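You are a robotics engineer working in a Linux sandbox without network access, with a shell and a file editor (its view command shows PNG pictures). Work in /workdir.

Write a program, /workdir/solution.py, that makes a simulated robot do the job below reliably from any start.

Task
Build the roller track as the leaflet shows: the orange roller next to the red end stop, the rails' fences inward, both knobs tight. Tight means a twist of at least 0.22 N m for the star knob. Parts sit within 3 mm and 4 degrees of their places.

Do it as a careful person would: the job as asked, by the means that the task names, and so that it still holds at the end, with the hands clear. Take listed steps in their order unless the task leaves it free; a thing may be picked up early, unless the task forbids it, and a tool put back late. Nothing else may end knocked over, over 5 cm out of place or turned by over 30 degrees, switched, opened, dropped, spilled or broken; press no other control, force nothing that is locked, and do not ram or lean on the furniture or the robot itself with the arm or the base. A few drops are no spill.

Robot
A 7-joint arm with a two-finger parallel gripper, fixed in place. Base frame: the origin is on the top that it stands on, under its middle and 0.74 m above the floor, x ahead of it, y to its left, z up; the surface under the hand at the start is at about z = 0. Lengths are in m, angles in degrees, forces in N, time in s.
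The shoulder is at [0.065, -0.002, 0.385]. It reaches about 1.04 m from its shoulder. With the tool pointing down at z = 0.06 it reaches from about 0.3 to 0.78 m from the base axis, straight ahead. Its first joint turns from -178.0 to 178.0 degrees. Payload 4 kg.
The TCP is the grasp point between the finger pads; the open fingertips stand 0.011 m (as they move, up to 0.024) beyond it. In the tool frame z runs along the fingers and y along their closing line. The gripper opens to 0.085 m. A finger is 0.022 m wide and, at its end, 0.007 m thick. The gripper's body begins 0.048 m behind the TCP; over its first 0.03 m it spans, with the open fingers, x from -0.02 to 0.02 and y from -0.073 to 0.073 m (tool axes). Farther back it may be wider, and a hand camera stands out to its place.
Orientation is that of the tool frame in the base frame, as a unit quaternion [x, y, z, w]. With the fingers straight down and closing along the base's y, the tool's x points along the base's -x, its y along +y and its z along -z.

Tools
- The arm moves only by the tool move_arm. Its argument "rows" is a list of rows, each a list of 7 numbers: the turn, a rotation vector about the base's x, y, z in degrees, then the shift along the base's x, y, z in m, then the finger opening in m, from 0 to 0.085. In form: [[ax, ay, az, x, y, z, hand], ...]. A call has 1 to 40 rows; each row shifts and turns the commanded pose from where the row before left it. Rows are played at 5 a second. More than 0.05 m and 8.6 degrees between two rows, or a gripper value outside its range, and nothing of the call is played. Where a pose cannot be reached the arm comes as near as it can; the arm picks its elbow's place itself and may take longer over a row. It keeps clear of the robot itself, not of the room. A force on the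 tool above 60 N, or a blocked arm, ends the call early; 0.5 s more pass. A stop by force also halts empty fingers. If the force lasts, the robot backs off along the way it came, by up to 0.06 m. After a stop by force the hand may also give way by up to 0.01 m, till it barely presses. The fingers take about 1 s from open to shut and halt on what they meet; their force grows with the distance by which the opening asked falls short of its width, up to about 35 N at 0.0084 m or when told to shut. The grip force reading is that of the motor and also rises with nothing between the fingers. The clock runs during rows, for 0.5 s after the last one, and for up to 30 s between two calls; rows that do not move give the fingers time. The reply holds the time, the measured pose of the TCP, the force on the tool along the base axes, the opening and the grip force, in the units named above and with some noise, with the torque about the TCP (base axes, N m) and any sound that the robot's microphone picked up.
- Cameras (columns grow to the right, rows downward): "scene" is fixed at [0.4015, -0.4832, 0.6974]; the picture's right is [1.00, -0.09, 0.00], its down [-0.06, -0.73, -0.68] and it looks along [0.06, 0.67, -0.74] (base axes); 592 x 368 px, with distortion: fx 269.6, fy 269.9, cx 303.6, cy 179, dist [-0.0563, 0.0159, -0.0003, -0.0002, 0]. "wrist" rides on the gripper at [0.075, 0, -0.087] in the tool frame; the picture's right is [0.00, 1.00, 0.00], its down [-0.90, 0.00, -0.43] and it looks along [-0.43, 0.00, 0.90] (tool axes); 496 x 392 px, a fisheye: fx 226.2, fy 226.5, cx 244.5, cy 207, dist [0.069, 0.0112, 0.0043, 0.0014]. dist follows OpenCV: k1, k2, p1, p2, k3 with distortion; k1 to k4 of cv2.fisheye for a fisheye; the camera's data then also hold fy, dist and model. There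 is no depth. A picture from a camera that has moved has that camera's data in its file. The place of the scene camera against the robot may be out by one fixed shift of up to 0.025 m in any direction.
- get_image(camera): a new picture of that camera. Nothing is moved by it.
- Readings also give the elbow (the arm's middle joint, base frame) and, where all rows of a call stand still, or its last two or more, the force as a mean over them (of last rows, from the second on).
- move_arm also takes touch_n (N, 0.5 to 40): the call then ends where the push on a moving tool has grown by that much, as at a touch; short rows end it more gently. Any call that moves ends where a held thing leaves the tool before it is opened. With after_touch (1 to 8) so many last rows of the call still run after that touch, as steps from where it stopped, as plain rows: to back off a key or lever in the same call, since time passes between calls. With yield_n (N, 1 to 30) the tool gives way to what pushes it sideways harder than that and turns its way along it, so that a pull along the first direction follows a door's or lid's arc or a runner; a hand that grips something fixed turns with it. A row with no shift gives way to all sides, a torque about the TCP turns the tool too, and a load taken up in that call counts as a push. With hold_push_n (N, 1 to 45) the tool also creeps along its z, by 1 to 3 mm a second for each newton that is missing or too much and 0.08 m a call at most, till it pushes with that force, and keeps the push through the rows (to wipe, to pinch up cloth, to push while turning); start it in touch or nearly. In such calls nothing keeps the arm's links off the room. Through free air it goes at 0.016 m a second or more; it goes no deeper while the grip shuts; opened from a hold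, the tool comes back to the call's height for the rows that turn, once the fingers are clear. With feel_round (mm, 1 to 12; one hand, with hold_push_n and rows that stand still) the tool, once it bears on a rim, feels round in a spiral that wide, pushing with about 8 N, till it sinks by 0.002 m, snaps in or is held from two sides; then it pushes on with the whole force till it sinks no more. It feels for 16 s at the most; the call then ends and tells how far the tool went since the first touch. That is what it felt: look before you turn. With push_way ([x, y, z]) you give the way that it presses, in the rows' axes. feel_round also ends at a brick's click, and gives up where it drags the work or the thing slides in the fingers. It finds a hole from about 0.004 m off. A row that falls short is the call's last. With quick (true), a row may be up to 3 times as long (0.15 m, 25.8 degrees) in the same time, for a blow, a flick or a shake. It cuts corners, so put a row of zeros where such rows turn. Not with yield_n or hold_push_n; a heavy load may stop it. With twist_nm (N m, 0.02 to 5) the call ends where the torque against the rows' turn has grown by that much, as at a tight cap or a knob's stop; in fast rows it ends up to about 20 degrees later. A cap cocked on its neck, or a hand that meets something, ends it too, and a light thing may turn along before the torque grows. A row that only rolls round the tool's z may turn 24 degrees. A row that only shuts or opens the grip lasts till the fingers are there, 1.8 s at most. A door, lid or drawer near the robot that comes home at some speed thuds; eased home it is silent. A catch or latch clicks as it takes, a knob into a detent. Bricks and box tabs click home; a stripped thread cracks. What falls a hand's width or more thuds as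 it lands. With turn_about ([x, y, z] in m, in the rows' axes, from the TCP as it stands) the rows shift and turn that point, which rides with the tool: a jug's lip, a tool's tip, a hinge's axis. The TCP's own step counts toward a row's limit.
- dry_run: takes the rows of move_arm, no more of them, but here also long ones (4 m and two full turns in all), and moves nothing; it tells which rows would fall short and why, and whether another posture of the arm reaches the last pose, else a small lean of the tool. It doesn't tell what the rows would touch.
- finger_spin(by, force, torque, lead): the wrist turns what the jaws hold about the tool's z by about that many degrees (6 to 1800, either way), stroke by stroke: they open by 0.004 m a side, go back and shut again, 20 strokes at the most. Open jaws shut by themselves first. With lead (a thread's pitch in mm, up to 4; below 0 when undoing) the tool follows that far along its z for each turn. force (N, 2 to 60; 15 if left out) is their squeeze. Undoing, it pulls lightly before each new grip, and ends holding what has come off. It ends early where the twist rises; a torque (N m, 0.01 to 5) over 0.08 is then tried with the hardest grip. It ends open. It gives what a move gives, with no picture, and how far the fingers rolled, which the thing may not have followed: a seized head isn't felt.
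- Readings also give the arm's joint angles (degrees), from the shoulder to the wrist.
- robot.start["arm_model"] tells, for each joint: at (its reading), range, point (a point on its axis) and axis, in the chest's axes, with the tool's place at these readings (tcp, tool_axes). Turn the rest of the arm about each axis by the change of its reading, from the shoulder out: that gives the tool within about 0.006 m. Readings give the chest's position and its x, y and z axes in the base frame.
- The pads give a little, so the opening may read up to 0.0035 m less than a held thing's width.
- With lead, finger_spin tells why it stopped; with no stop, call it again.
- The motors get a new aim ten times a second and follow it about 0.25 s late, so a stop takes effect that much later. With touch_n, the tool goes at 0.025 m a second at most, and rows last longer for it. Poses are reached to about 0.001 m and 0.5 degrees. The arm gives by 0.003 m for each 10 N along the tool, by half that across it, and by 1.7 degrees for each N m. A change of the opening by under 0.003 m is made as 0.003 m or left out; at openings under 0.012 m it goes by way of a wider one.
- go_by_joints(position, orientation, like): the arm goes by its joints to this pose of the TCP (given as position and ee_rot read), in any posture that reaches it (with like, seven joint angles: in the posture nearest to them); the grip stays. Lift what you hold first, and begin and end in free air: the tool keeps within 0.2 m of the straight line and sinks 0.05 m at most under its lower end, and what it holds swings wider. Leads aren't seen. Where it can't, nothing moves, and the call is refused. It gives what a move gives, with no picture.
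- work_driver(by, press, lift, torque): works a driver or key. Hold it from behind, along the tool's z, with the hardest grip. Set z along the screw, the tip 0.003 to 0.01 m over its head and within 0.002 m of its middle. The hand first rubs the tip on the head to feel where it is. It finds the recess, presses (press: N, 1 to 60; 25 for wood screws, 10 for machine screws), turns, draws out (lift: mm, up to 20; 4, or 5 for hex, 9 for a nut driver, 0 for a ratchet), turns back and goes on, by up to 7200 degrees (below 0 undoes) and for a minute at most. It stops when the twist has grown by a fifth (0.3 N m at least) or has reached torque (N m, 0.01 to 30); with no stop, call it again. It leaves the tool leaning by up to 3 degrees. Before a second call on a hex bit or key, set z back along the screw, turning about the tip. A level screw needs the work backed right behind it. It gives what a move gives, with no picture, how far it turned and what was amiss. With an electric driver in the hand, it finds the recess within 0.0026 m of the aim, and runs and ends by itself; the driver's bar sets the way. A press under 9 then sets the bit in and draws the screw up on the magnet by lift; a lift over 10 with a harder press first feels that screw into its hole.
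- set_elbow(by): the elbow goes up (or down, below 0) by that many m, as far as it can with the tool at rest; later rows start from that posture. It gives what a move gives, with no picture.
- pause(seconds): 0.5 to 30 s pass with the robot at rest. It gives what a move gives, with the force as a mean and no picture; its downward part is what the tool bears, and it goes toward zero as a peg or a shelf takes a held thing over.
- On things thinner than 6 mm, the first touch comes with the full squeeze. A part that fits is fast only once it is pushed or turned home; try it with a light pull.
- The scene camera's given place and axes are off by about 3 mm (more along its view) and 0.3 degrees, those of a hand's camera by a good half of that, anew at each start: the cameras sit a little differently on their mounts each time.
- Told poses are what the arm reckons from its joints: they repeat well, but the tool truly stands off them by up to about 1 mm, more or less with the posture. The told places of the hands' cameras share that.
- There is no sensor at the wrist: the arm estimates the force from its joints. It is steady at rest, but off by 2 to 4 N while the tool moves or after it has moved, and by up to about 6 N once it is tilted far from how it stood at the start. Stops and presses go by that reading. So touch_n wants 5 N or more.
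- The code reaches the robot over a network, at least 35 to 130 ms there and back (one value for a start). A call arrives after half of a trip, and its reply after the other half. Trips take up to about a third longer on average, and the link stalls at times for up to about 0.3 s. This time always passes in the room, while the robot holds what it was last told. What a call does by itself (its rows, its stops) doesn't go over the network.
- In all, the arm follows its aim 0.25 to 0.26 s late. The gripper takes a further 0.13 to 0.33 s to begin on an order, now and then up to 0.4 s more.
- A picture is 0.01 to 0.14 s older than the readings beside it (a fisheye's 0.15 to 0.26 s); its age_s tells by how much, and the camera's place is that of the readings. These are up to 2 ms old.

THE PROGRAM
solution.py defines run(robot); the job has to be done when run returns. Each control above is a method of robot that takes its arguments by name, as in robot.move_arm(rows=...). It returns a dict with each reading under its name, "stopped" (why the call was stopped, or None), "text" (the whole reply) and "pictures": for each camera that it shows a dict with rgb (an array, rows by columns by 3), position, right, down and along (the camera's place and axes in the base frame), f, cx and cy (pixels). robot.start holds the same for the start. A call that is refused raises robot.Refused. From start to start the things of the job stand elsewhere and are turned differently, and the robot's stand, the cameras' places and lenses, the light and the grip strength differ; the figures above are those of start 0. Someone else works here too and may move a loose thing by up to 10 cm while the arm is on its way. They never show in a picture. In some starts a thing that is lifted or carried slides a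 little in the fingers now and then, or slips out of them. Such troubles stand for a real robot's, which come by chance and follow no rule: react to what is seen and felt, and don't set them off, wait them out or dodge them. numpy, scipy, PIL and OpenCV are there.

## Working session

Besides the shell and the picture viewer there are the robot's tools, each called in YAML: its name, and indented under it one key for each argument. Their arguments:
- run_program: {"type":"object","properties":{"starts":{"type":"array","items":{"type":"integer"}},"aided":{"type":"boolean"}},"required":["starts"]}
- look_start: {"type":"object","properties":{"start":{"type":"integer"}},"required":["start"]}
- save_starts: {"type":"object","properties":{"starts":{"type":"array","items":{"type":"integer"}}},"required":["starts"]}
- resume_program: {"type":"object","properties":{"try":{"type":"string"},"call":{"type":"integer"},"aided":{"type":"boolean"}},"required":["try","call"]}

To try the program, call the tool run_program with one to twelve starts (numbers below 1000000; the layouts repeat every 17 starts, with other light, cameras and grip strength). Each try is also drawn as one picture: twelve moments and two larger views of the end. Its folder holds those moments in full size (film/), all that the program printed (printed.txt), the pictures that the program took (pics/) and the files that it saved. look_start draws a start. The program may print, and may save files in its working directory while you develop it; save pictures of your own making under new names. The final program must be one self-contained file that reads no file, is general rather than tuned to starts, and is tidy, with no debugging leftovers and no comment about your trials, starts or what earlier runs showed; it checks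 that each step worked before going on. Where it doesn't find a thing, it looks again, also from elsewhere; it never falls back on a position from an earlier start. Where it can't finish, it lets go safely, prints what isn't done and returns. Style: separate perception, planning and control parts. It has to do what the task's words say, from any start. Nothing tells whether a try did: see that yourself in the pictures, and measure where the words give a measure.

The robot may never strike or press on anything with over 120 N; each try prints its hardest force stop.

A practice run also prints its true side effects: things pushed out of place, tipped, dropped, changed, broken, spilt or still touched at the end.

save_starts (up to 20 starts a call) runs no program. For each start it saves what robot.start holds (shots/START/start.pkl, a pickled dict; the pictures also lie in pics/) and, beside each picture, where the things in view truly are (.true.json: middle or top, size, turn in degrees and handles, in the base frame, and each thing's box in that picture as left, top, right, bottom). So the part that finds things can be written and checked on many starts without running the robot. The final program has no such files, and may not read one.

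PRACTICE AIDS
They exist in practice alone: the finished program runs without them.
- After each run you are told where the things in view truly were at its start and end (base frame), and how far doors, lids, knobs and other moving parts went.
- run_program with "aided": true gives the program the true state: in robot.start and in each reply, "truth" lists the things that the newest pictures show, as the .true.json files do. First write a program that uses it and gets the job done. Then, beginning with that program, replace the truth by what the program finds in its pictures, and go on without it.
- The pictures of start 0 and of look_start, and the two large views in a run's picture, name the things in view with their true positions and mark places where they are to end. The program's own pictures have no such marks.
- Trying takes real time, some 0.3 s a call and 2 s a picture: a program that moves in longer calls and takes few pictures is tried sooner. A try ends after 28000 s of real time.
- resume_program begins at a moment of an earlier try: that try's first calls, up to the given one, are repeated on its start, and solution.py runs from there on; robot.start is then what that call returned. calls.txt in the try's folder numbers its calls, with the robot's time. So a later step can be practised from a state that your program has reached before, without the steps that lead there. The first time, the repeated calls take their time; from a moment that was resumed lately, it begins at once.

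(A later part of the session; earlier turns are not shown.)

```bash
cd /workdir && sed -n 420,520p src/2_perception.py; cat src/3_planning.py
```

```text
    kind, sure, doubtful = model.kind, [], []
    for place in mosaic.matches(PATTERNS[kind], count + 8, others):
        known, guesses = list(others) + sure, [model.at(place @ lie) for lie in LOOKS[kind].lies]
        if len(sure) < count and not overlap(guesses[0], known):
            best = refit(guesses, clearest(mosaic.views, guesses[0], known), known)
            if best.support > 0.85 and not overlap(best.body, known):
                sure.append(best.body)
            elif best.support > LOOKS[kind].least:
                doubtful.append(best)
    for result in sorted(doubtful, key=lambda result: -result.support):
        if len(sure) < count and not overlap(result.body, list(others) + sure):
            sure.append(result.body)
    return sure


def along(half_length, radius):
    """Points on a tube round the x axis."""
    return np.array([[x, y, z] for x in np.linspace(-half_length, half_length, 15) for y, z in ring(radius, 4)])


# For a part that has fallen and lies anyhow: its tone, and the materials against which that tells nothing; points that
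# lie within its outline however it has tumbled about them; those tumbles, and how far from one of them it may be.
Fallen = namedtuple("Fallen", "tone alike core tumbles slack")
FALLEN = {
    "rail": Fallen("yellow", ("yellow",), along(0.14, 0.011),
                   [pose(yaw=yaw, roll=roll) @ pose(y=0.007, z=-0.008) for yaw in (0, 180) for roll in range(0, 360, 30)],
                   [0.005, 0.005, 0.005, 6, 1, 1]),
    "knob": Fallen("grey", ("dark", "black"), Rotation.random(40, random_state=0).apply(0.015 * UP),
                   [pose(yaw=yaw, pitch=pitch) @ pose(z=-0.024, yaw=spin) for spin in (0, 30)
                    for pitch, step in ((0, 360), (45, 60), (88, 30), (135, 60), (180, 360)) for yaw in range(0, 360, step)],
                   [0.005, 0.005, 0.005, 6, 6, 6]),
}


class Evidence:
    """Where some views agree that there is something with a part's tone which the known bodies do not explain."""

    CELL = 0.005

    def __init__(self, views, kind, bodies):
        self.views, self.fallen = views, FALLEN[kind]
        self.maps = [self.weigh(view, bodies) for view in views]

    def weigh(self, view, bodies):
        """For each pixel: how much it speaks for the part, how much against it, and how far it sees."""
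        pixels = np.stack(np.meshgrid(*[np.arange(0.5, size, 2) for size in view.size]), axis=-1)
        rays, printed = view.rays(pixels.reshape(-1, 2)), [body for body in bodies if body.kind == "leaflet"]
        depth, material = cast(bodies + [view.hand], view.eye, rays)
        blind = np.isin(material, [RANK[name] for name in self.fallen.alike]) | np.isfinite(cast(printed, view.eye, rays)[0])
        pale = np.isin(material, [RANK["bright"], RANK["steel"]])
        blind, pale, nearness = (np.kron(ndimage.maximum_filter(each.reshape(pixels.shape[:2]), 3), np.ones((2, 2)))
                                 for each in (blind, pale, 1 / depth))
        shares = tones(view)
        shown = shares[self.fallen.tone] / 255 * np.where(pale * (self.fallen.tone == "grey"), shares["dark"] / 255, 1)
        return np.dstack([shown * (1 - blind), 1 - shown, 1 / np.maximum(nearness, 1 / 0.7)]).astype(np.float32)

    def votes(self, points):
        tally = np.zeros(points.shape[:-1] + (2,))
        for view, weights in zip(self.views, self.maps):
            pixels, inside = view.project(points)
            found = view.sample(weights, pixels)
            tally += found[..., :2] * (inside & (np.linalg.norm(points - view.eye, axis=-1) < found[..., 2] + 0.01))[..., None]
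        return tally[..., 0] / (tally[..., 0] + 2 * tally[..., 1] + 0.5)

    def home_in(self, point):
        """The pose about the point at which the part's core gets the most votes."""
        core, random = self.fallen.core, np.random.default_rng(0)
        trials = np.r_[point, 0, 0] + random.normal(size=(3000, 5)) * [core.max() / 2, core.max() / 2, 0.012, 180, 8]
        for scatter in np.geomspace(1, 0.15, 10):
            turns = Rotation.from_euler("ZY", trials[:, 3:], degrees=True).as_matrix()
            points = core @ turns.transpose(0, 2, 1) + trials[:, None, :3]
            best = trials[np.argsort(-(self.votes(points) * (points[..., 2] > -0.003)).mean(axis=1))[:20]]
            trials = np.vstack([best, np.repeat(best, 25, axis=0) + random.normal(size=(500, 5)) * scatter * [0.01, 0.01, 0.008, 4, 4]])
        return pose(*best[0])

    def suspects(self, count):
        """Poses at which the part's core may be, the likeliest first."""
        cells = np.moveaxis(np.mgrid[-0.3:0.8:self.CELL, -0.76:0.76:self.CELL], 0, -1)
        heights = np.arange(0.008, 0.1, 0.008)
        votes = np.array([self.votes(np.dstack([cells, np.full(cells.shape[:2], height)])) for height in heights])
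        middle, inner, outer = (ndimage.uniform_filter(votes, (2, width, width)) for width in (5, 9, 15))
        merit = (middle - (outer * 15 ** 2 - inner * 9 ** 2) / (15 ** 2 - 9 ** 2)) * (np.linalg.norm(cells, axis=-1) < 0.76)
        for _ in range(count):
            level, *cell = np.unravel_index(merit.argmax(), merit.shape)
            if merit.max() > 0.2:
                peak = np.r_[cells[tuple(cell)], heights[level]]
                place = self.home_in(peak)
                yield place
                for point in [peak] + list(transform(place, self.fallen.core)):
                    merit[:, np.linalg.norm(cells - point[:2], axis=-1) < 0.03] = 0


def identify(model, point, views, others):
    """The part that views from all round show about that point, however it lies; None if they show none."""
    fallen, place = FALLEN[model.kind], Evidence(views, model.kind, others).home_in(point)
    guesses = [model.at(place @ tumble) for tumble in fallen.tumbles]
    for kept, reach in ((10, 8), (4, 6), (1, 4)):
        fits = sorted((fit(guess, views, others, fallen.slack, reach) for guess in guesses), key=lambda result: -result.support)
        guesses = [result.body for result in fits[:kept]]
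    return fits[0].body if fits[0].support > FALLEN_SUPPORT and not overlap(fits[0].body, others) else None


# ======================================================================================
# Planning: reach, clearance, grips and routes
# ======================================================================================

SHOULDER = np.array([0.06, 0.0, 0.385])
WRIST_LENGTH = 0.3095
NEAREST, FARTHEST = 0.25, 0.712  # of the wrist from the shoulder
MOST_SWIVEL = 150
DOWN = pose(roll=180)

FLOOR = 0.004  # the hand keeps this far above the bench, so that it misses the rack too
BERTH = {"leaflet": 0.012, "stand": 0.006}
GRIP_GAP, ROUTE_GAP = 0.002, 0.02
APPROACH, LIFT = 0.10, 0.045


def upright(x=0.0, y=0.0, z=0.0, yaw=0.0, pitch=0.0, roll=0.0):
    """A tool pose with the fingers down and the camera toward yaw; pitch leans the wrist that way too."""
    return pose(x, y, z, yaw, pitch, roll) @ DOWN


def backed(tool, distance):
    return tool @ pose(z=-distance)


def raised(tool, height):
    return shifted(tool, height * UP)


def posture_of(tool):
    """The wrist's azimuth and radius about the shoulder, the TCP's height, and the hand's swivel, pitch and roll."""
    yaw, roll, pitch = Rotation.from_matrix((tool @ DOWN)[:3, :3]).as_euler("ZXY", degrees=True)
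    x, y, _ = tool[:3, 3] - WRIST_LENGTH * tool[:3, 2] - SHOULDER
    azimuth = np.degrees(np.arctan2(y, x))
    return np.array([azimuth, np.hypot(x, y), tool[2, 3], wrap(yaw - azimuth), pitch, roll])


def tool_in(posture):
    azimuth, radius, height, swivel, pitch, roll = posture
    tool = upright(yaw=azimuth + swivel, pitch=pitch, roll=roll)
    tool[:3, 3] = SHOULDER + transform(pose(yaw=azimuth), [radius, 0, 0]) + WRIST_LENGTH * tool[:3, 2]
    tool[2, 3] = height
    return tool


def in_reach(tool, give=0.0):
    wrist = tool[:3, 3] - WRIST_LENGTH * tool[:3, 2] - SHOULDER
    return np.hypot(*wrist[:2]) > NEAREST - give and np.linalg.norm(wrist) < FARTHEST + give


def strain(tool):
    """How awkward a pose is for the arm, in degrees of lean; inf where it is out of reach."""
    swivel = abs(posture_of(tool)[3])
    if not in_reach(tool) or swivel > MOST_SWIVEL:
        return np.inf
    return np.degrees(np.arccos(np.clip(-tool[2, 2], -1, 1))) + swivel / 30 + max(0, swivel - 110) / 3


@lru_cache(maxsize=64)
def hand_points(opening, spacing):
    return make_hand(opening).shell(spacing)


def clearance(tools, points, obstacles):
    """The least room that points of the tool frame have at any of the tool poses."""
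    swept = np.vstack([transform(tool, points) for tool in tools])
    return min([swept[:, 2].min() - FLOOR] + [body.distance(swept).min() - BERTH.get(body.kind, 0) for body in obstacles])


def load_points(load):
    """Points all over a held part, which is posed in the tool frame."""
    return transform(load.pose, load.shell(0.01))


def moving_points(opening, load):
    return np.vstack([hand_points(round(opening, 3), 0.015)] + ([load_points(load)] if load else []))


def way_out(tool, opening, load, obstacles):
    """Tool poses that lift a part just taken. Where something overhangs it, it is first drawn from under that."""
    low, points, options = raised(tool, 0.008), moving_points(opening, load), []
    for slide in [np.zeros(2)] + [slide for distance in np.arange(0.015, 0.13, 0.015) for slide in ring(distance, 12)]:
        drawn = [shifted(low, np.r_[share * slide, 0]) for share in np.linspace(0, 1, 6)]
        room = clearance([raised(drawn[-1], height) for height in np.arange(0.02, 0.14, 0.015)], load_points(load), obstacles)
        if not slide.any() or in_reach(drawn[-1]) and clearance(drawn, points, obstacles) > -0.002:
            options.append((room, [low, drawn[-1], raised(drawn[-1], LIFT - 0.008)]))
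            if room > 0.012:
                break
    return max(options, key=lambda option: option[0])[1]


def with_room(tool, opening, load, obstacles):
    """The tool pose, raised as far as it takes for the hand and its load to be well clear."""
    points = moving_points(opening, load)
    return next((each for each in (raised(tool, height) for height in np.arange(0, 0.08, 0.01))
                 if clearance([each], points, obstacles) > 0.008), tool)


def plan_route(start, goal, winding, opening, load, obstacles):
    """Tool poses that rise, swing round the shoulder and sink to the goal, as low as is well clear; None if no way is free.

    winding is the last joint's angle.
    """
    first, last, points = posture_of(start), posture_of(goal), moving_points(opening, load)
    first[3] = winding + wrap(first[3] - winding)
    count = int(np.max(np.abs(last - first) / [4, 0.03, np.inf, 7, 5, 5])) + 2
    shares = np.linspace(0, 1, count)
    detours = itertools.product(np.arange(0, 0.28, 0.03), (0, 0.04, 0.08, 0.12, -0.04))
    best, most_room = None, GRIP_GAP
    for rise, bulge in sorted(detours, key=lambda detour: detour[0] + 0.6 * abs(detour[1])):
        postures = first + np.outer(shares, last - first)
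        postures[:, 1] += bulge * np.sin(np.pi * shares)
        postures[:, 2] = max(first[2], last[2]) + rise
        swing = [tool_in(posture) for posture in postures]
        if all(in_reach(tool, 0.012) for tool in swing[1:]):
            room = clearance(swing, points, obstacles)
            if room > ROUTE_GAP:
                return swing + [goal]
            if room > most_room + 0.002:
                best, most_room = swing + [goal], room
    return best


def pinch(point, width, depth, yaw=0.0, pitch=0.0, roll=0.0):
    """The tool pose at which the fingertips, shut on that width, stand depth beyond the point."""
    return upright(*point, yaw, pitch, roll) @ pose(z=depth - fingertip(width))


def depth_for(drop, pitch):
    """The depth at which the lowest corner of a pitched fingertip is drop below the point."""
    return (drop - 0.011 * abs(np.sin(np.radians(pitch)))) / np.cos(np.radians(pitch))


def knob_pinch(yaw, pitch):
    return pinch([0, 0, KNOB_TOP - 0.002], KNOB_WIDTH, depth_for(0.0105, pitch), yaw, pitch)


# A hold lists the tool poses, in a part's frame, that give one and the same grip on it, the width that is gripped, and
# what that grip costs.
Hold = namedtuple("Hold", "tools width cost")
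ROLLER_HOLDS = [Hold([pinch([0, 0, 0], 2 * ROLLER_RADIUS, depth, yaw, pitch, roll)
                      for yaw in (0, 180) for roll in sorted(range(-27, 28, 3), key=abs)], 2 * ROLLER_RADIUS, cost)
                for depth, cost in ((0.010, 0), (0.006, 6), (0.003, 20)) for pitch in range(-25, 26, 5)]
RAIL_HOLDS = [Hold([pinch([x, FENCE_LINE, FENCE_TOP - 0.005], RAIL_PLATE, depth_for(0.0095, pitch), yaw, pitch)], RAIL_PLATE, 600 * abs(x))
              for x in (0, -0.02, 0.02) for yaw in (0, 180) for pitch in range(-24, 25, 3)]
KNOB_HOLDS = [Hold([knob_pinch(yaw, pitch) for yaw in range(0, 360, 60)], KNOB_WIDTH, 0) for pitch in range(-12, 31, 3)]

# A fallen rail may also be held by its plate, and a fallen knob by its head from any side.
RAIL_RESCUES = [Hold([pose(x, y, z, roll=roll) @ pinch([0, 0, 0], RAIL_PLATE, depth_for(0.0095, pitch), yaw, pitch)], RAIL_PLATE, 600 * abs(x))
                for y, z, roll in ((FENCE_LINE, FENCE_TOP - 0.005, 0), (0.01, RAIL_PLATE / 2, -90))
                for x in (0, -0.025, 0.025, -0.05, 0.05) for yaw in (0, 180) for pitch in range(-24, 25, 12)]
KNOB_RESCUES = [Hold([pinch([0, 0, KNOB_TOP - 0.006], width, depth, first + yaw, pitch) for yaw in range(0, 360, 60)], width, cost)
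                for first, width in ((0, KNOB_WIDTH), (30, KNOB_SPAN)) for pitch in range(-180, 180, 5)
                for depth, cost in ((0.008, 0), (0.003, 15), (-0.001, 30))]

# For each kind: its holds, the openings for taking and for letting go, and from where, in its seat's axes, the camera
# shows both the held part and the seat. Then the holds for a fallen part, and the pitches and rolls for setting it down.
Handling = namedtuple("Handling", "holds ready release lookout rescues leans")
ROLLER_HANDLING = Handling(ROLLER_HOLDS, 0.044, 0.040, [0, 0, 0.04], [], [])
HANDLING = {
    "steel roller": ROLLER_HANDLING,
    "orange roller": ROLLER_HANDLING,
    "rail": Handling(RAIL_HOLDS, 0.022, 0.014, [0, -0.045, 0.05], RAIL_RESCUES, spots(range(-24, 25, 12), (-50, 0, 50))),
    "knob": Handling(KNOB_HOLDS, 0.05, 0.049, [0, 0, 0.028], KNOB_RESCUES, spots(range(-70, 46, 5), [0])),
}
FIRST_TURN = 60

# grasp is the tool's pose in the part's frame as it takes the part, and put its pose in the seat's frame as it lets go;
# a transfer with no seat ends on the bench, and its put is in the base frame.
Transfer = namedtuple("Transfer", "cost part seat hold grasp put")


def accessible(tool, widths, obstacles, gap=GRIP_GAP):
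    """Whether the hand, at each of those openings, has room there, on the way in, and for lifting."""
    tools = [tool, backed(tool, 0.02), backed(tool, 0.05), backed(tool, APPROACH), raised(tool, LIFT)]
    points = np.vstack([hand_points(width, 0.006) for width in widths])
    return all(in_reach(each, 0.01 - gap) for each in tools) and all(clearance([each], points, obstacles) > gap for each in tools)


def easiest(tools, place, twists, widths, obstacles, limit):
    """The least strain below limit, with its tool pose, at which the hand gets at a place and can twist it."""
    options = [(max(strain(place @ pose(yaw=twist) @ tool) for twist in twists), index) for index, tool in enumerate(tools)]
    for cost, index in sorted(options):
        if cost < limit and all(accessible(place @ pose(yaw=twist) @ tools[index], widths, obstacles) for twist in twists):
            return cost, tools[index]
    return np.inf, None


def plan_transfer(part, seat, target, obstacles):
    """The easiest way to take the part and to put it at target, the pose of its seat; None if there is none."""
    handling, best, limit = HANDLING[part.kind], None, np.inf
    twists = (0, -FIRST_TURN) if part.kind == "knob" else (0,)
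    for hold in sorted(handling.holds, key=lambda hold: hold.cost + 100 * hold.tools[0][2, 2]):
        taking, grasp = easiest(hold.tools, part.pose, (0,), (hold.width, handling.ready), obstacles, limit - hold.cost)
        if grasp is not None:
            putting, put = easiest(hold.tools, target, twists, (hold.width, handling.release), obstacles, limit - hold.cost - taking)
            if put is not None:
                limit = hold.cost + taking + putting
                best = Transfer(limit, part, seat, hold, grasp, put)
    return best


def plan_next(parts, targets, obstacles):
    """The transfer to make first; targets gives the poses of the free seats that parts of one kind are to fill."""
    def plan(part, seat):
        return plan_transfer(part, seat, targets[seat], [body for body in obstacles if body is not part])

    seats = list(targets)
    if len(seats) == len(parts) == 2:
        pairings = [[plan(part, seat) for part, seat in zip(order, seats)] for order in (parts, parts[::-1])]
        plans = min(pairings, key=lambda plans: sum(each.cost if each else 1e3 for each in plans))
    else:
        nearest_first = sorted(parts, key=lambda part: np.linalg.norm(part.position - targets[seats[0]][:3, 3]))
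        plans = (plan(part, seat) for seat in seats for part in nearest_first)
    return next(filter(None, plans), None)


def outward(point):
    return np.degrees(np.arctan2(point[1] - SHOULDER[1], point[0] - SHOULDER[0]))


def plan_righting(part, sites, obstacles):
    """The transfer to one of those sites on the bench that leaves a fallen part most nearly upright; None if there is none."""
    handling, options = HANDLING[part.kind], []
    for hold in handling.rescues:
        taking, grasp = easiest(hold.tools, part.pose, (0,), (hold.width, handling.ready), obstacles, 60)
        for pitch, roll in handling.leans if grasp is not None else ():
            tool = upright(pitch=pitch, roll=roll) @ pose(*-inverse(grasp)[:3, 3])
            cost = hold.cost + taking + 0.8 * np.hypot(pitch, roll) + 4 * tilt(tool @ inverse(grasp))
            options.append((cost, hold, grasp, tool))
    for cost, hold, grasp, tool in sorted(options, key=lambda option: option[0]):
        load, widths = load_points(part.at(inverse(grasp))), (hold.width, handling.release)
        tool = raised(tool, -transform(tool, load)[:, 2].min())
        if clearance([tool], hand_points(handling.release, 0.006), []) > GRIP_GAP:
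            puts = [pose(*site, 0, outward(site) + yaw) @ tool for site in sites for yaw in range(-150, 151, 30)]
            for put in sorted(puts, key=strain):
                if strain(put) < np.inf and clearance([raised(put, 0.03)], load, obstacles) > 0.025 and accessible(put, widths, obstacles):
                    return Transfer(cost, part, None, hold, grasp, put)
    return None


def vantages(point, obstacles):
    """Tool poses from which the camera looks at the point from four sides, as far as the arm can get there."""
    for pitch, roll in ((-25, 0), (0, 25), (25, 0), (0, -25)):
        tools = (pose(*point, outward(point), pitch + more, roll) @ upright(yaw=swivel) @ pose(-0.03, 0, -0.16)
                 for more in (0, 12, -12, 24, -24) for swivel in (0, 90, -90))
        free = (tool for tool in tools if in_reach(tool) and clearance([tool], moving_points(WIDE_OPEN, None), obstacles) > ROUTE_GAP)
        yield from itertools.islice(free, 1)


Strokes = namedtuple("Strokes", "pitch start end")


def plan_strokes(centre, obstacles):
    """The hand's pitch, and the yaws between which it turns a knob that is to end at centre; None if it can't."""
    points = np.vstack([hand_points(width, 0.006) for width in (KNOB_WIDTH, HANDLING["knob"].release)])
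    yaws, options = outward(centre) + np.arange(120, -121, -10), []
    for pitch in (0, 8, 14, 18, 21, 25, 29):
        tools = [pose(*centre) @ knob_pinch(yaw, pitch) for yaw in yaws]
        runs, count = ndimage.label([in_reach(tool, 0.003) and clearance([tool], points, obstacles) > GRIP_GAP for tool in tools])
        for run in (yaws[runs == label] for label in range(1, count + 1)):
            span = (run[0] - run[-1]) // 60 * 60
            if span:
                options.append((span - 8 * pitch, Strokes(pitch, run.mean() + span / 2, run.mean() - span / 2)))
        if options and options[-1][1].start - options[-1][1].end > 200:
            break
    return max(options)[1] if options else None
```

```bash
cd /workdir && cat src/4_control.py
```

```text
# ======================================================================================
# Control: the arm with its fingers and its camera, and the moves that seat the parts
# ======================================================================================

class Setback(Exception):
    """Something did not go as planned; the step may be tried again."""


def told_pose(state):
    result = pose(*state["position"])
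    result[:3, :3] = Rotation.from_quat(state["ee_rot"]).as_matrix()
    return result


def leg(start, end):
    """The turn (a rotation vector) and the shift from one pose to another, in the base's axes."""
    return np.r_[Rotation.from_matrix(end[:3, :3] @ start[:3, :3].T).as_rotvec(degrees=True), end[:3, 3] - start[:3, 3]]


class Arm:
    """Moves the tool through poses and keeps track of what it holds."""

    ROW_SHIFT, ROW_TURN, QUICK_TURN, CALL_ROWS = 0.045, 8.4, 16.5, 40
    TOUCH = {"touch_n": 7.0}
    PRESS = {"hold_push_n": 7.0, "push_way": [0.0, 0.0, -1.0]}

    def __init__(self, robot):
        self.robot, self.state = robot, robot.start
        self.mount, self.bias = None, np.eye(4)
        self.aim, self.asked = self.tool, WIDE_OPEN  # the pose and the opening that the arm was last told
        self.load, self.gripped = None, 0.0  # the held part, posed in the tool frame, and the width that is gripped

    @property
    def tool(self):
        return told_pose(self.state) @ self.bias

    @property
    def opening(self):
        return self.state["grip_width"]

    @property
    def carried(self):
        return self.load.at(self.tool @ self.load.pose)

    def call(self, name, **arguments):
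        try:
            return getattr(self.robot, name)(**arguments)
        except self.robot.Refused as refusal:
            raise Setback(f"{name} was refused: {refusal}") from refusal

    def play(self, path, **guards):
        """Goes through the tool poses, and tells whether it was stopped early."""
        rows, longest_turn = [], self.QUICK_TURN if guards.get("quick") else self.ROW_TURN
        for step in map(leg, [self.aim] + path[:-1], path):
            count = int(max(np.linalg.norm(step[:3]) / longest_turn, np.linalg.norm(step[3:]) / self.ROW_SHIFT)) + 1
            rows += [(step / count).tolist() + [self.asked]] * count
        for first in range(0, len(rows), self.CALL_ROWS):
            self.state = self.call("move_arm", rows=rows[first:first + self.CALL_ROWS], **guards)
            if self.state["stopped"]:
                break
        stopped = bool(self.state["stopped"])
        self.aim = self.tool if stopped or "hold_push_n" in guards else path[-1]
        self.check_load()
        return stopped

    def check_load(self):
        if self.load and self.opening < 0.6 * self.gripped:
            kind, self.load = self.load.kind, None
            raise Setback(f"the {kind} slipped out of the fingers")

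    def rest(self, seconds=0.5):
        self.state = self.call("pause", seconds=seconds)
        self.check_load()

    def follow(self, path, **guards):
        """Goes through tool poses that lie in free air."""
        stopped, self.aim = self.play(path, **guards), self.tool
        if stopped:
            self.rest(1.0)
        if stopped or np.linalg.norm(self.tool[:3, 3] - path[-1][:3, 3]) > 0.012:
            raise Setback("the arm was held up on its way")

    def travel(self, goal, obstacles):
        route = plan_route(self.tool, goal, self.state["joint angles"][6], max(self.opening, self.asked), self.load, obstacles)
        if route is None:
            raise Setback("no clear way was found")
        self.follow(route)

    def feel_to(self, goal):
        """Goes slowly toward the goal till it touches something, and tells how far short of it the tool is."""
        self.play([goal], **self.TOUCH)
        return np.linalg.norm(self.tool[:3, 3] - goal[:3, 3])

    def set_opening(self, opening):
        self.load, self.asked = None, opening
        self.play([self.aim])

    def shoot(self):
        """A picture of the hand's camera, taken at rest, and the tool's pose as told beside it."""
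        self.rest()
        return self.call("get_image", camera="wrist")["pictures"]["wrist"], told_pose(self.state)

    def look(self):
        picture, told = self.shoot()
        view = View(picture, self.opening, self.mount)
        self.bias, self.aim = inverse(told) @ view.tool, view.tool
        return view


def above(arm, goal):
    return arm.tool[2, 3] - goal[2, 3]


def lay_roller(arm, goal, _):
    """Lowers the axles into their slots, and tells whether they got there."""
    arm.follow([raised(goal, 0.018)])
    arm.feel_to(raised(goal, -0.001))
    return above(arm, goal) < 0.0045


def lay_rail(arm, goal, doubt):
    """Lowers the rail over its stud, felt for within doubt mm, and onto its pins, and tells whether it lies on the beam."""
    arm.follow([raised(goal, 0.042), raised(goal, 0.032)])
    arm.follow([raised(goal, 0.021)])
    arm.feel_to(raised(goal, -0.001))
    if above(arm, goal) > 0.010:
        arm.play([arm.aim] * 3, feel_round=doubt, **arm.PRESS)
    if 0.002 < above(arm, goal) < 0.010:
        stud = arm.carried.position
        arm.play([turned(arm.aim, stud, angle) for angle in (0, 0.8, 1.6, 0.8, 0, -0.8, -1.6, -0.8, 0)], **arm.PRESS)
    return above(arm, goal) < 0.0038


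def start_knob(arm, goal, doubt):
    """Lowers the knob over its stud, felt for within doubt mm, and starts the thread, and tells whether it went on."""
    arm.follow([raised(goal, 0.019)])
    arm.feel_to(raised(goal, THREAD_LENGTH - 0.001))
    if above(arm, goal) > THREAD_LENGTH + 0.002:
        arm.play([arm.aim] * 3, feel_round=doubt, **arm.PRESS)
    if above(arm, goal) > THREAD_LENGTH + 0.002:
        return False
    arm.play([turned(arm.aim, arm.carried.position, angle) for angle in np.linspace(0, -FIRST_TURN, 9)], **arm.PRESS)
    return above(arm, goal) > 0.002


class Screwer:
    """Turns a knob down its stud stroke by stroke, and keeps track of the knob's axis, height and turn."""

    # Readings of the twist hold up to 0.3 N m of the wrist's own friction.
    ALERT_TWIST, PRISING_TWIST, TIGHT_TWIST = 0.6, 0.4, 0.85
    NUDGE, LAST_STRETCH = 5.0, 90.0

    def __init__(self, arm, strokes, knob, bottom):
        self.arm, self.strokes, self.bottom = arm, strokes, bottom
        self.centre, self.yaw = knob.position.copy(), heading(knob.pose)
        self.yaw += self.way_back()
        self.to_go = (self.centre[2] - bottom) / THREAD_PITCH * 360
        self.twists = []

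    def way_back(self):
        """The widest turn back after which the fingers meet the knob's flats again."""
        return (self.strokes.start + 8 - self.yaw) // 60 * 60

    def tool_at(self, yaw):
        return pose(*self.centre) @ knob_pinch(yaw, self.strokes.pitch)

    def arc(self, end):
        return [self.tool_at(yaw) for yaw in np.linspace(self.yaw, end, int(abs(end - self.yaw) / 16) + 2)[1:]]

    def recentre(self):
        """The shut fingers draw the hand onto the knob's axis along their closing line."""
        closing = self.arm.tool[:2, 1]
        self.centre[:2] += closing * (closing @ (self.arm.tool - self.tool_at(self.yaw))[:2, 3])

    def turn(self, end, **guards):
        """Turns the gripped knob to that yaw, and tells whether it got there."""
        stopped = self.arm.play(self.arc(end), **guards)
        middle = (self.yaw + end) / 2
        reached = middle + wrap(heading(self.arm.tool @ DOWN) - middle) if stopped else end
        self.to_go -= self.yaw - reached
        self.centre[2], self.yaw = self.bottom + max(0, self.to_go) * THREAD_PITCH / 360, reached
        return not stopped

    def resists(self):
        """Turns on by a few small steps, and tells whether the knob resists as a tight one does.

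        Its lobes prise the fingers apart only at about 0.4 N m; a strong grip gives way later still.
        """
        for _ in range(4):
            if self.yaw > self.strokes.end - self.NUDGE:
                self.turn(self.yaw - self.NUDGE)
                self.twists.append(self.arm.state["ft_torque"][2])
                prised = self.arm.opening > KNOB_WIDTH + 0.0009
                if prised and np.mean(self.twists[-2:]) > self.PRISING_TWIST or np.mean(self.twists[-3:]) > self.TIGHT_TWIST:
                    return True
        return False

    def stroke(self):
        """Grips the knob and turns it as far as the arm can, and tells whether it got tight on the way."""
        self.arm.set_opening(0.0)
        if not KNOB_WIDTH - 0.003 < self.arm.opening < KNOB_WIDTH + 0.006:
            raise Setback("the fingers did not shut on the knob")
        self.recentre()
        self.twists = [0.0]
        while self.yaw > self.strokes.end + 1:
            free_to = max(self.strokes.end, self.yaw - self.to_go + self.LAST_STRETCH)
            ran_freely = free_to < self.yaw - 1 and self.turn(free_to, quick=True, twist_nm=self.ALERT_TWIST)
            if not ran_freely and self.resists():
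                return True
        self.recentre()
        return False

    def tighten(self):
        if self.arm.feel_to(self.tool_at(self.yaw)) > 0.003:
            raise Setback("the fingers met something on their way to the knob")
        while not self.stroke():
            if self.to_go < -540:
                raise Setback("the knob does not get tight")
            self.arm.set_opening(HANDLING["knob"].release)
            start = self.yaw + self.way_back()
            self.arm.follow(self.arc(start), quick=True)
            self.yaw = start
        if self.to_go > 540:
            raise Setback("the knob resists before it is down on its rail")
```

```bash
cd /workdir && cat src/5_job.py
```

```text
# ======================================================================================
# The job: what stands where, and the leaflet's steps
# ======================================================================================

Seat = namedtuple("Seat", "kind name x y z yaw")
SIDES = ((-1, "right"), (1, "left"))
SEATS = ([Seat("steel roller", f"steel roller {number + 1}", x, 0, AXLE_HEIGHT, 90) for number, x in enumerate(SLOTS[:-1])]
         + [Seat("orange roller", "orange roller", SLOTS[-1], 0, AXLE_HEIGHT, 90)]
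         + [Seat("rail", side + " rail", 0, sign * STUD_LINE, BEAM_TOP, 90 - 90 * sign) for sign, side in SIDES]
         + [Seat("knob", side + " knob", 0, sign * STUD_LINE, BEAM_TOP + RAIL_PLATE, 0) for sign, side in SIDES])

# The wrist's azimuths and radius for each round of looking over the bench; a later round is for what is still missing.
SURVEYS = (((75, 35, -5, -45, -85), 0.30), ((-65, -25, 15, 55, 95), 0.42), ((125, 60, 0, -60, -115), 0.34))
SURVEY_HEIGHT, SURVEY_PITCH = 0.32, -15


class Bench:
    """What is known to stand where."""

    def __init__(self):
        self.frame, self.leaflet = None, None
        self.loose = []
        self.fitted = {}  # for each filled seat, its part's pose in the frame's axes
        self.tight = set()
        self.vacated = []  # the sites on the bench from which rails and knobs were taken
        self.stale = True  # whether things may have moved since the bench was last looked over

    def seated(self, seat):
        return MODELS[seat.kind].at(self.frame.pose @ self.fitted[seat])

    def record(self, seat, place):
        self.fitted[seat] = inverse(self.frame.pose) @ place

    def track(self):
        return make_track([MODELS[seat.kind].at(place) for seat, place in self.fitted.items()])

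    def surroundings(self):
        return [STAND] + ([self.leaflet] if self.leaflet else []) + self.loose

    def bodies(self, but=None):
        track = [self.frame] + [self.seated(seat) for seat in self.fitted if seat != but] if self.frame else []
        return [body for body in self.surroundings() + track if body is not but]

    def free_seats(self, kind):
        return [seat for seat in SEATS if seat.kind == kind and seat not in self.fitted]

    def parts(self, kind):
        return [part for part in self.loose if part.kind == kind]

    def lacks(self, kind):
        return len(self.free_seats(kind)) - len(self.parts(kind))

    def target(self, seat):
        """Where the seat's part is to be. A knob is set on so that its first turn passes the arm's outward direction."""
        place = self.frame.pose @ pose(seat.x, seat.y, seat.z, seat.yaw)
        return pose(*place[:3, 3], outward(place[:3, 3]) + FIRST_TURN / 2) if seat.kind == "knob" else place

    def take_stock(self, views):
        """Finds the frame, the leaflet and the loose parts anew."""
        mosaic, self.loose = Mosaic(views), []
        self.fitted = {seat: place for seat, place in self.fitted.items() if seat.kind != "knob" or seat in self.tight}
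        found = search(mosaic, self.track(), 1, [STAND])
        if found:
            self.frame = FRAME.at(levelled(found[0].pose))
        elif self.frame and not self.locate_frame(clearest(views, self.frame, [])[0]):
            self.frame = None
        self.leaflet = next(iter(search(mosaic, LEAFLET, 1, self.bodies(but=self.leaflet))), self.leaflet)
        for kind in ("orange roller", "rail", "knob", "steel roller"):
            if self.lacks(kind):
                self.loose += search(mosaic, MODELS[kind], self.lacks(kind), self.bodies())

    def admit(self, part):
        """Takes note of a part that was found lying anyhow; a knob may turn out to stand on its stud."""
        for seat in self.free_seats("knob") if part.kind == "knob" and tilt(part.pose) < 6 else ():
            miss = part.position - self.target(seat)[:3, 3]
            if np.hypot(*miss[:2]) < 0.003 and miss[2] < THREAD_LENGTH + 0.002:
                return self.record(seat, levelled(part.pose))
        return self.loose.append(part)

    def fallen(self, kind):
        """The parts of that kind that do not stand or lie flat on the bench, the uppermost first."""
        parts = [part for part in self.parts(kind) if kind in FALLEN and (tilt(part.pose) > 3 or part.position[2] > 0.004)]
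        return sorted(parts, key=lambda part: -transform(part.pose, part.bounds.place[:3, 3])[2])

    def locate_frame(self, view, others=()):
        """Fits the frame, with what is on it, to the view, and tells whether it was seen."""
        guess = self.track().at(raised(self.frame.pose, -self.frame.position[2]))
        found = fit(guess, [view], self.surroundings() + list(others), LOOKS["frame"].settled)
        seen = found.support > LOOKS["frame"].least_known
        if seen:
            self.frame = FRAME.at(levelled(found.body.pose))
        return seen

    def confirm(self, part, view):
        """The loose part as the view shows it."""
        self.loose.remove(part)
        found = refit([part], [view], self.bodies(), reach=14)
        if found.support < LOOKS[part.kind].least_known:
            raise Setback(f"the {part.kind} is not where it was seen")
        self.loose.append(found.body)
        return found.body

    def inspect(self, seat, place, view):
        """Whether the view shows a part at about that place, sitting in the seat."""
        part = MODELS[seat.kind].at(place)
        self.locate_frame(view, [part])
        found = fit(part, [view], self.bodies(), LOOKS[seat.kind].settled)
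        ends = np.outer([-0.8, 0.8], [part.bounds.half[0], 0, 0])
        miss = transform(found.body.pose, ends) - transform(self.target(seat), ends)
        return found.support > 0.4 and np.abs(miss[:, :2]).max() < 0.004 and miss[:, 2].max() < 0.005


class Job:
    """Carries out the leaflet's steps, and checks each before going on."""

    TRIES = 9

    def __init__(self, robot):
        self.arm, self.bench = Arm(robot), Bench()
        self.origin = None  # the tool pose from which the held part was lifted
        self.surveys = 0

    def survey(self, kind):
        """Looks over the bench, from ever more places, till the frame, the leaflet and all of that kind are found."""
        arm, bench, shots = self.arm, self.bench, []
        arm.asked, aside = WIDE_OPEN, wrap(15 * self.surveys, 40)
        self.surveys += 1
        for azimuths, radius in SURVEYS:
            here = posture_of(arm.tool)[0]
            for azimuth in azimuths[::1 if abs(azimuths[0] - here) < abs(azimuths[-1] - here) else -1]:
                arm.travel(tool_in([azimuth + aside, radius, SURVEY_HEIGHT, 0, SURVEY_PITCH, 0]), bench.bodies())
                shots.append(arm.shoot())
            arm.mount = arm.mount or calibrate(shots)
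            views = [View(picture, WIDE_OPEN, arm.mount) for picture, _ in shots]
            bench.take_stock(views)
            if bench.frame and bench.lacks(kind) and kind in FALLEN:
                self.hunt(kind, views)
            if bench.frame and bench.leaflet and not bench.lacks(kind):
                break
        if not bench.frame:
            raise Setback("the frame was not found")
        bench.stale = False

    def hunt(self, kind, views):
        """Looks from all round at whatever may be a fallen part of that kind, till none is missing."""
        arm, bench = self.arm, self.bench
        for place in Evidence(views, kind, bench.bodies()).suspects(4):
            close = []
            for tool in vantages(place[:3, 3], bench.bodies()):
                with suppress(Setback):
                    arm.travel(tool, bench.bodies())
                    close.append(arm.look())
            part = identify(MODELS[kind], place[:3, 3], close, bench.bodies()) if len(close) > 1 else None
            if part:
                bench.admit(part)
            if not bench.lacks(kind):
                break

    def plan(self, kind):
        """The transfer to make next. A fallen part comes first, since it may lie in the way of the others."""
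        bench = self.bench
        targets = {seat: bench.target(seat) for seat in bench.free_seats(kind)}
        for part in bench.fallen(kind):
            transfer = plan_next([part], targets, bench.bodies()) if tilt(part.pose) < 30 else None
            transfer = transfer or plan_righting(part, bench.vacated, bench.bodies(but=part))
            if transfer:
                return transfer
        return plan_next([part for part in bench.parts(kind) if part not in bench.fallen(kind)], targets, bench.bodies())

    def approach(self, kind):
        """Goes over the part that is to be moved next, and returns a transfer that suits it as it is seen from there."""
        arm, bench = self.arm, self.bench
        if not bench.parts(kind):
            raise Setback(f"no {kind} was found")
        for _ in range(3):
            transfer = self.plan(kind)
            if transfer is None:
                break
            arm.asked = HANDLING[kind].ready
            arm.travel(backed(transfer.part.pose @ transfer.grasp, APPROACH), bench.bodies())
            part = bench.confirm(transfer.part, arm.look())
            if accessible(part.pose @ transfer.grasp, (transfer.hold.width, arm.asked), bench.bodies(but=part), gap=0):
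                return transfer._replace(part=part)
        raise Setback(f"the hand can't get at the {kind}")

    def take(self, transfer):
        arm, bench, part = self.arm, self.bench, transfer.part
        width, held = transfer.hold.width, inverse(transfer.hold.tools[0])
        arm.follow([backed(part.pose @ transfer.grasp, 0.035)])
        part = bench.confirm(part, arm.look())
        if arm.feel_to(part.pose @ transfer.grasp) > 0.003:
            raise Setback(f"the fingers met something on their way to the {part.kind}")
        arm.set_opening(0.0)
        if abs(arm.opening - width) > min(0.003, width / 2):
            raise Setback(f"the fingers did not shut on the {part.kind}")
        if part.kind in FALLEN and part not in bench.fallen(part.kind):
            bench.vacated.append(part.position[:2])
        bench.loose.remove(part)
        # The pads centre and square the part; the rest of the tool's miss stays in the grip.
        miss = offset(arm.tool, part.pose @ transfer.grasp) * [1, 0, 1, 0, 1, 0]
        arm.load, arm.gripped = part.at(nudged(np.eye(4), miss) @ held), width
        lift = way_out(arm.tool, arm.opening, arm.load, bench.bodies())
        self.origin = raised(lift[-1], -LIFT)
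        arm.follow(lift)

    def aim(self, transfer):
        """Sees how the part sits in the fingers and where its seat is, and returns the tool pose that joins them."""
        arm, bench, seat = self.arm, self.bench, transfer.seat

        def tool_for(place):
            return place @ transfer.put @ inverse(arm.load.pose @ transfer.hold.tools[0])

        lookout = tool_for(bench.target(seat) @ pose(*HANDLING[seat.kind].lookout))
        arm.travel(with_room(lookout, arm.opening, arm.load, bench.bodies()), bench.bodies())
        view = arm.look()
        found = fit_held(arm.carried, view, bench.bodies())
        if found.support < HELD_SUPPORT:
            raise Setback(f"the {seat.kind} does not sit in the fingers as it should")
        arm.load = arm.load.at(inverse(view.tool) @ found.body.pose)
        if not bench.locate_frame(view, [arm.carried]):
            raise Setback("the frame is not where it was seen")
        return tool_for(bench.target(seat))

    def put(self, transfer):
        """Lowers the held part into its seat, and returns where it then is."""
        arm, seat = self.arm, transfer.seat
        for doubt in (3, 5, 7):
            goal = self.aim(transfer)
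            if {"rail": lay_rail, "knob": start_knob}.get(seat.kind, lay_roller)(arm, goal, doubt):
                return arm.carried.pose @ transfer.hold.tools[0] @ inverse(transfer.put)
            arm.follow([raised(goal, 0.03)])
        raise Setback(f"the {seat.name} does not go into its seat")

    def set_down(self, transfer):
        """Lays a fallen part on the bench, to be found anew as it settles."""
        arm, bench = self.arm, self.bench
        arm.travel(raised(transfer.put, 0.03), bench.bodies())
        arm.feel_to(raised(transfer.put, -0.001))
        bench.loose.append(arm.carried)
        bench.stale = True
        self.release(transfer.part.kind)

    def release(self, kind):
        self.arm.set_opening(HANDLING[kind].release)
        self.arm.follow([backed(self.arm.tool, 0.04)])

    def check_seated(self, seat, place):
        self.arm.asked = WIDE_OPEN
        for distance in (0.015, 0.025, 0.02):
            self.arm.follow([backed(self.arm.tool, distance)])
            if self.bench.inspect(seat, place, self.arm.look()):
                return
        raise Setback(f"the {seat.name} is not to be seen in its seat")

    def fit_next(self, transfer):
        place, seat, kind = self.put(transfer), transfer.seat, transfer.part.kind
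        self.release(kind)
        if kind == "knob":
            height = self.bench.target(seat)[2, 3] + THREAD_LENGTH - THREAD_PITCH * FIRST_TURN / 360
            self.bench.record(seat, pose(*place[:2, 3], height, heading(place)))
        else:
            self.check_seated(seat, place)
            self.bench.record(seat, self.bench.target(seat))

    def tighten(self, seat):
        arm, bench = self.arm, self.bench
        home = bench.target(seat)[:3, 3]
        strokes = plan_strokes(home, bench.bodies(but=seat))
        if strokes is None:
            raise Setback(f"the hand can't turn the {seat.name}")
        screwer = Screwer(arm, strokes, bench.seated(seat), home[2])
        arm.asked = HANDLING["knob"].release
        arm.travel(backed(screwer.tool_at(screwer.yaw), 0.04), bench.bodies())
        try:
            screwer.tighten()
        finally:
            bench.record(seat, pose(*screwer.centre, screwer.yaw))
        bench.tight.add(seat)
        self.release("knob")

    def let_go(self):
        """Puts a held part down where it was lifted, and draws the open hand away."""
        arm = self.arm
        with suppress(Setback):
            if arm.load:
                arm.travel(raised(self.origin, LIFT), self.bench.bodies())
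        with suppress(Setback):
            if arm.load:
                arm.feel_to(raised(arm.tool, -above(arm, self.origin) - 0.002))
        with suppress(Setback):
            if arm.asked == 0:
                arm.set_opening(min(WIDE_OPEN, arm.opening + 0.014))
            arm.play([raised(arm.tool, np.clip(0.2 - arm.tool[2, 3], 0, 0.07))])

    def undone(self):
        """The seats that still need work, in the leaflet's order."""
        return [seat for seat in SEATS if seat not in self.bench.fitted or seat.kind == "knob" and seat not in self.bench.tight]

    def advance(self):
        """Does the next step, or looks over the bench where that has to come first."""
        bench, kind = self.bench, self.undone()[0].kind
        if bench.stale or bench.lacks(kind):
            self.survey(kind)
        started = [seat for seat in self.undone() if seat in bench.fitted]
        if started:
            self.tighten(started[0])
        elif self.undone()[0].kind == kind:
            transfer = self.approach(kind)
            self.take(transfer)
            (self.fit_next if transfer.seat else self.set_down)(transfer)

    def build(self):
        tries = Counter()
        while self.undone() and tries[len(self.undone())] < self.TRIES:
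            tries[len(self.undone())] += 1
            try:
                self.advance()
            except Setback as setback:
                print("Setback:", setback)
                self.bench.stale = True
                self.let_go()


def run(robot):
    job = Job(robot)
    try:
        job.build()
    finally:
        job.let_go()
        left = [seat.name + (" not tight" if seat in job.bench.fitted else " not fitted") for seat in job.undone()]
        print("Not done: " + ", ".join(left) if left else "The roller track is built.")
```

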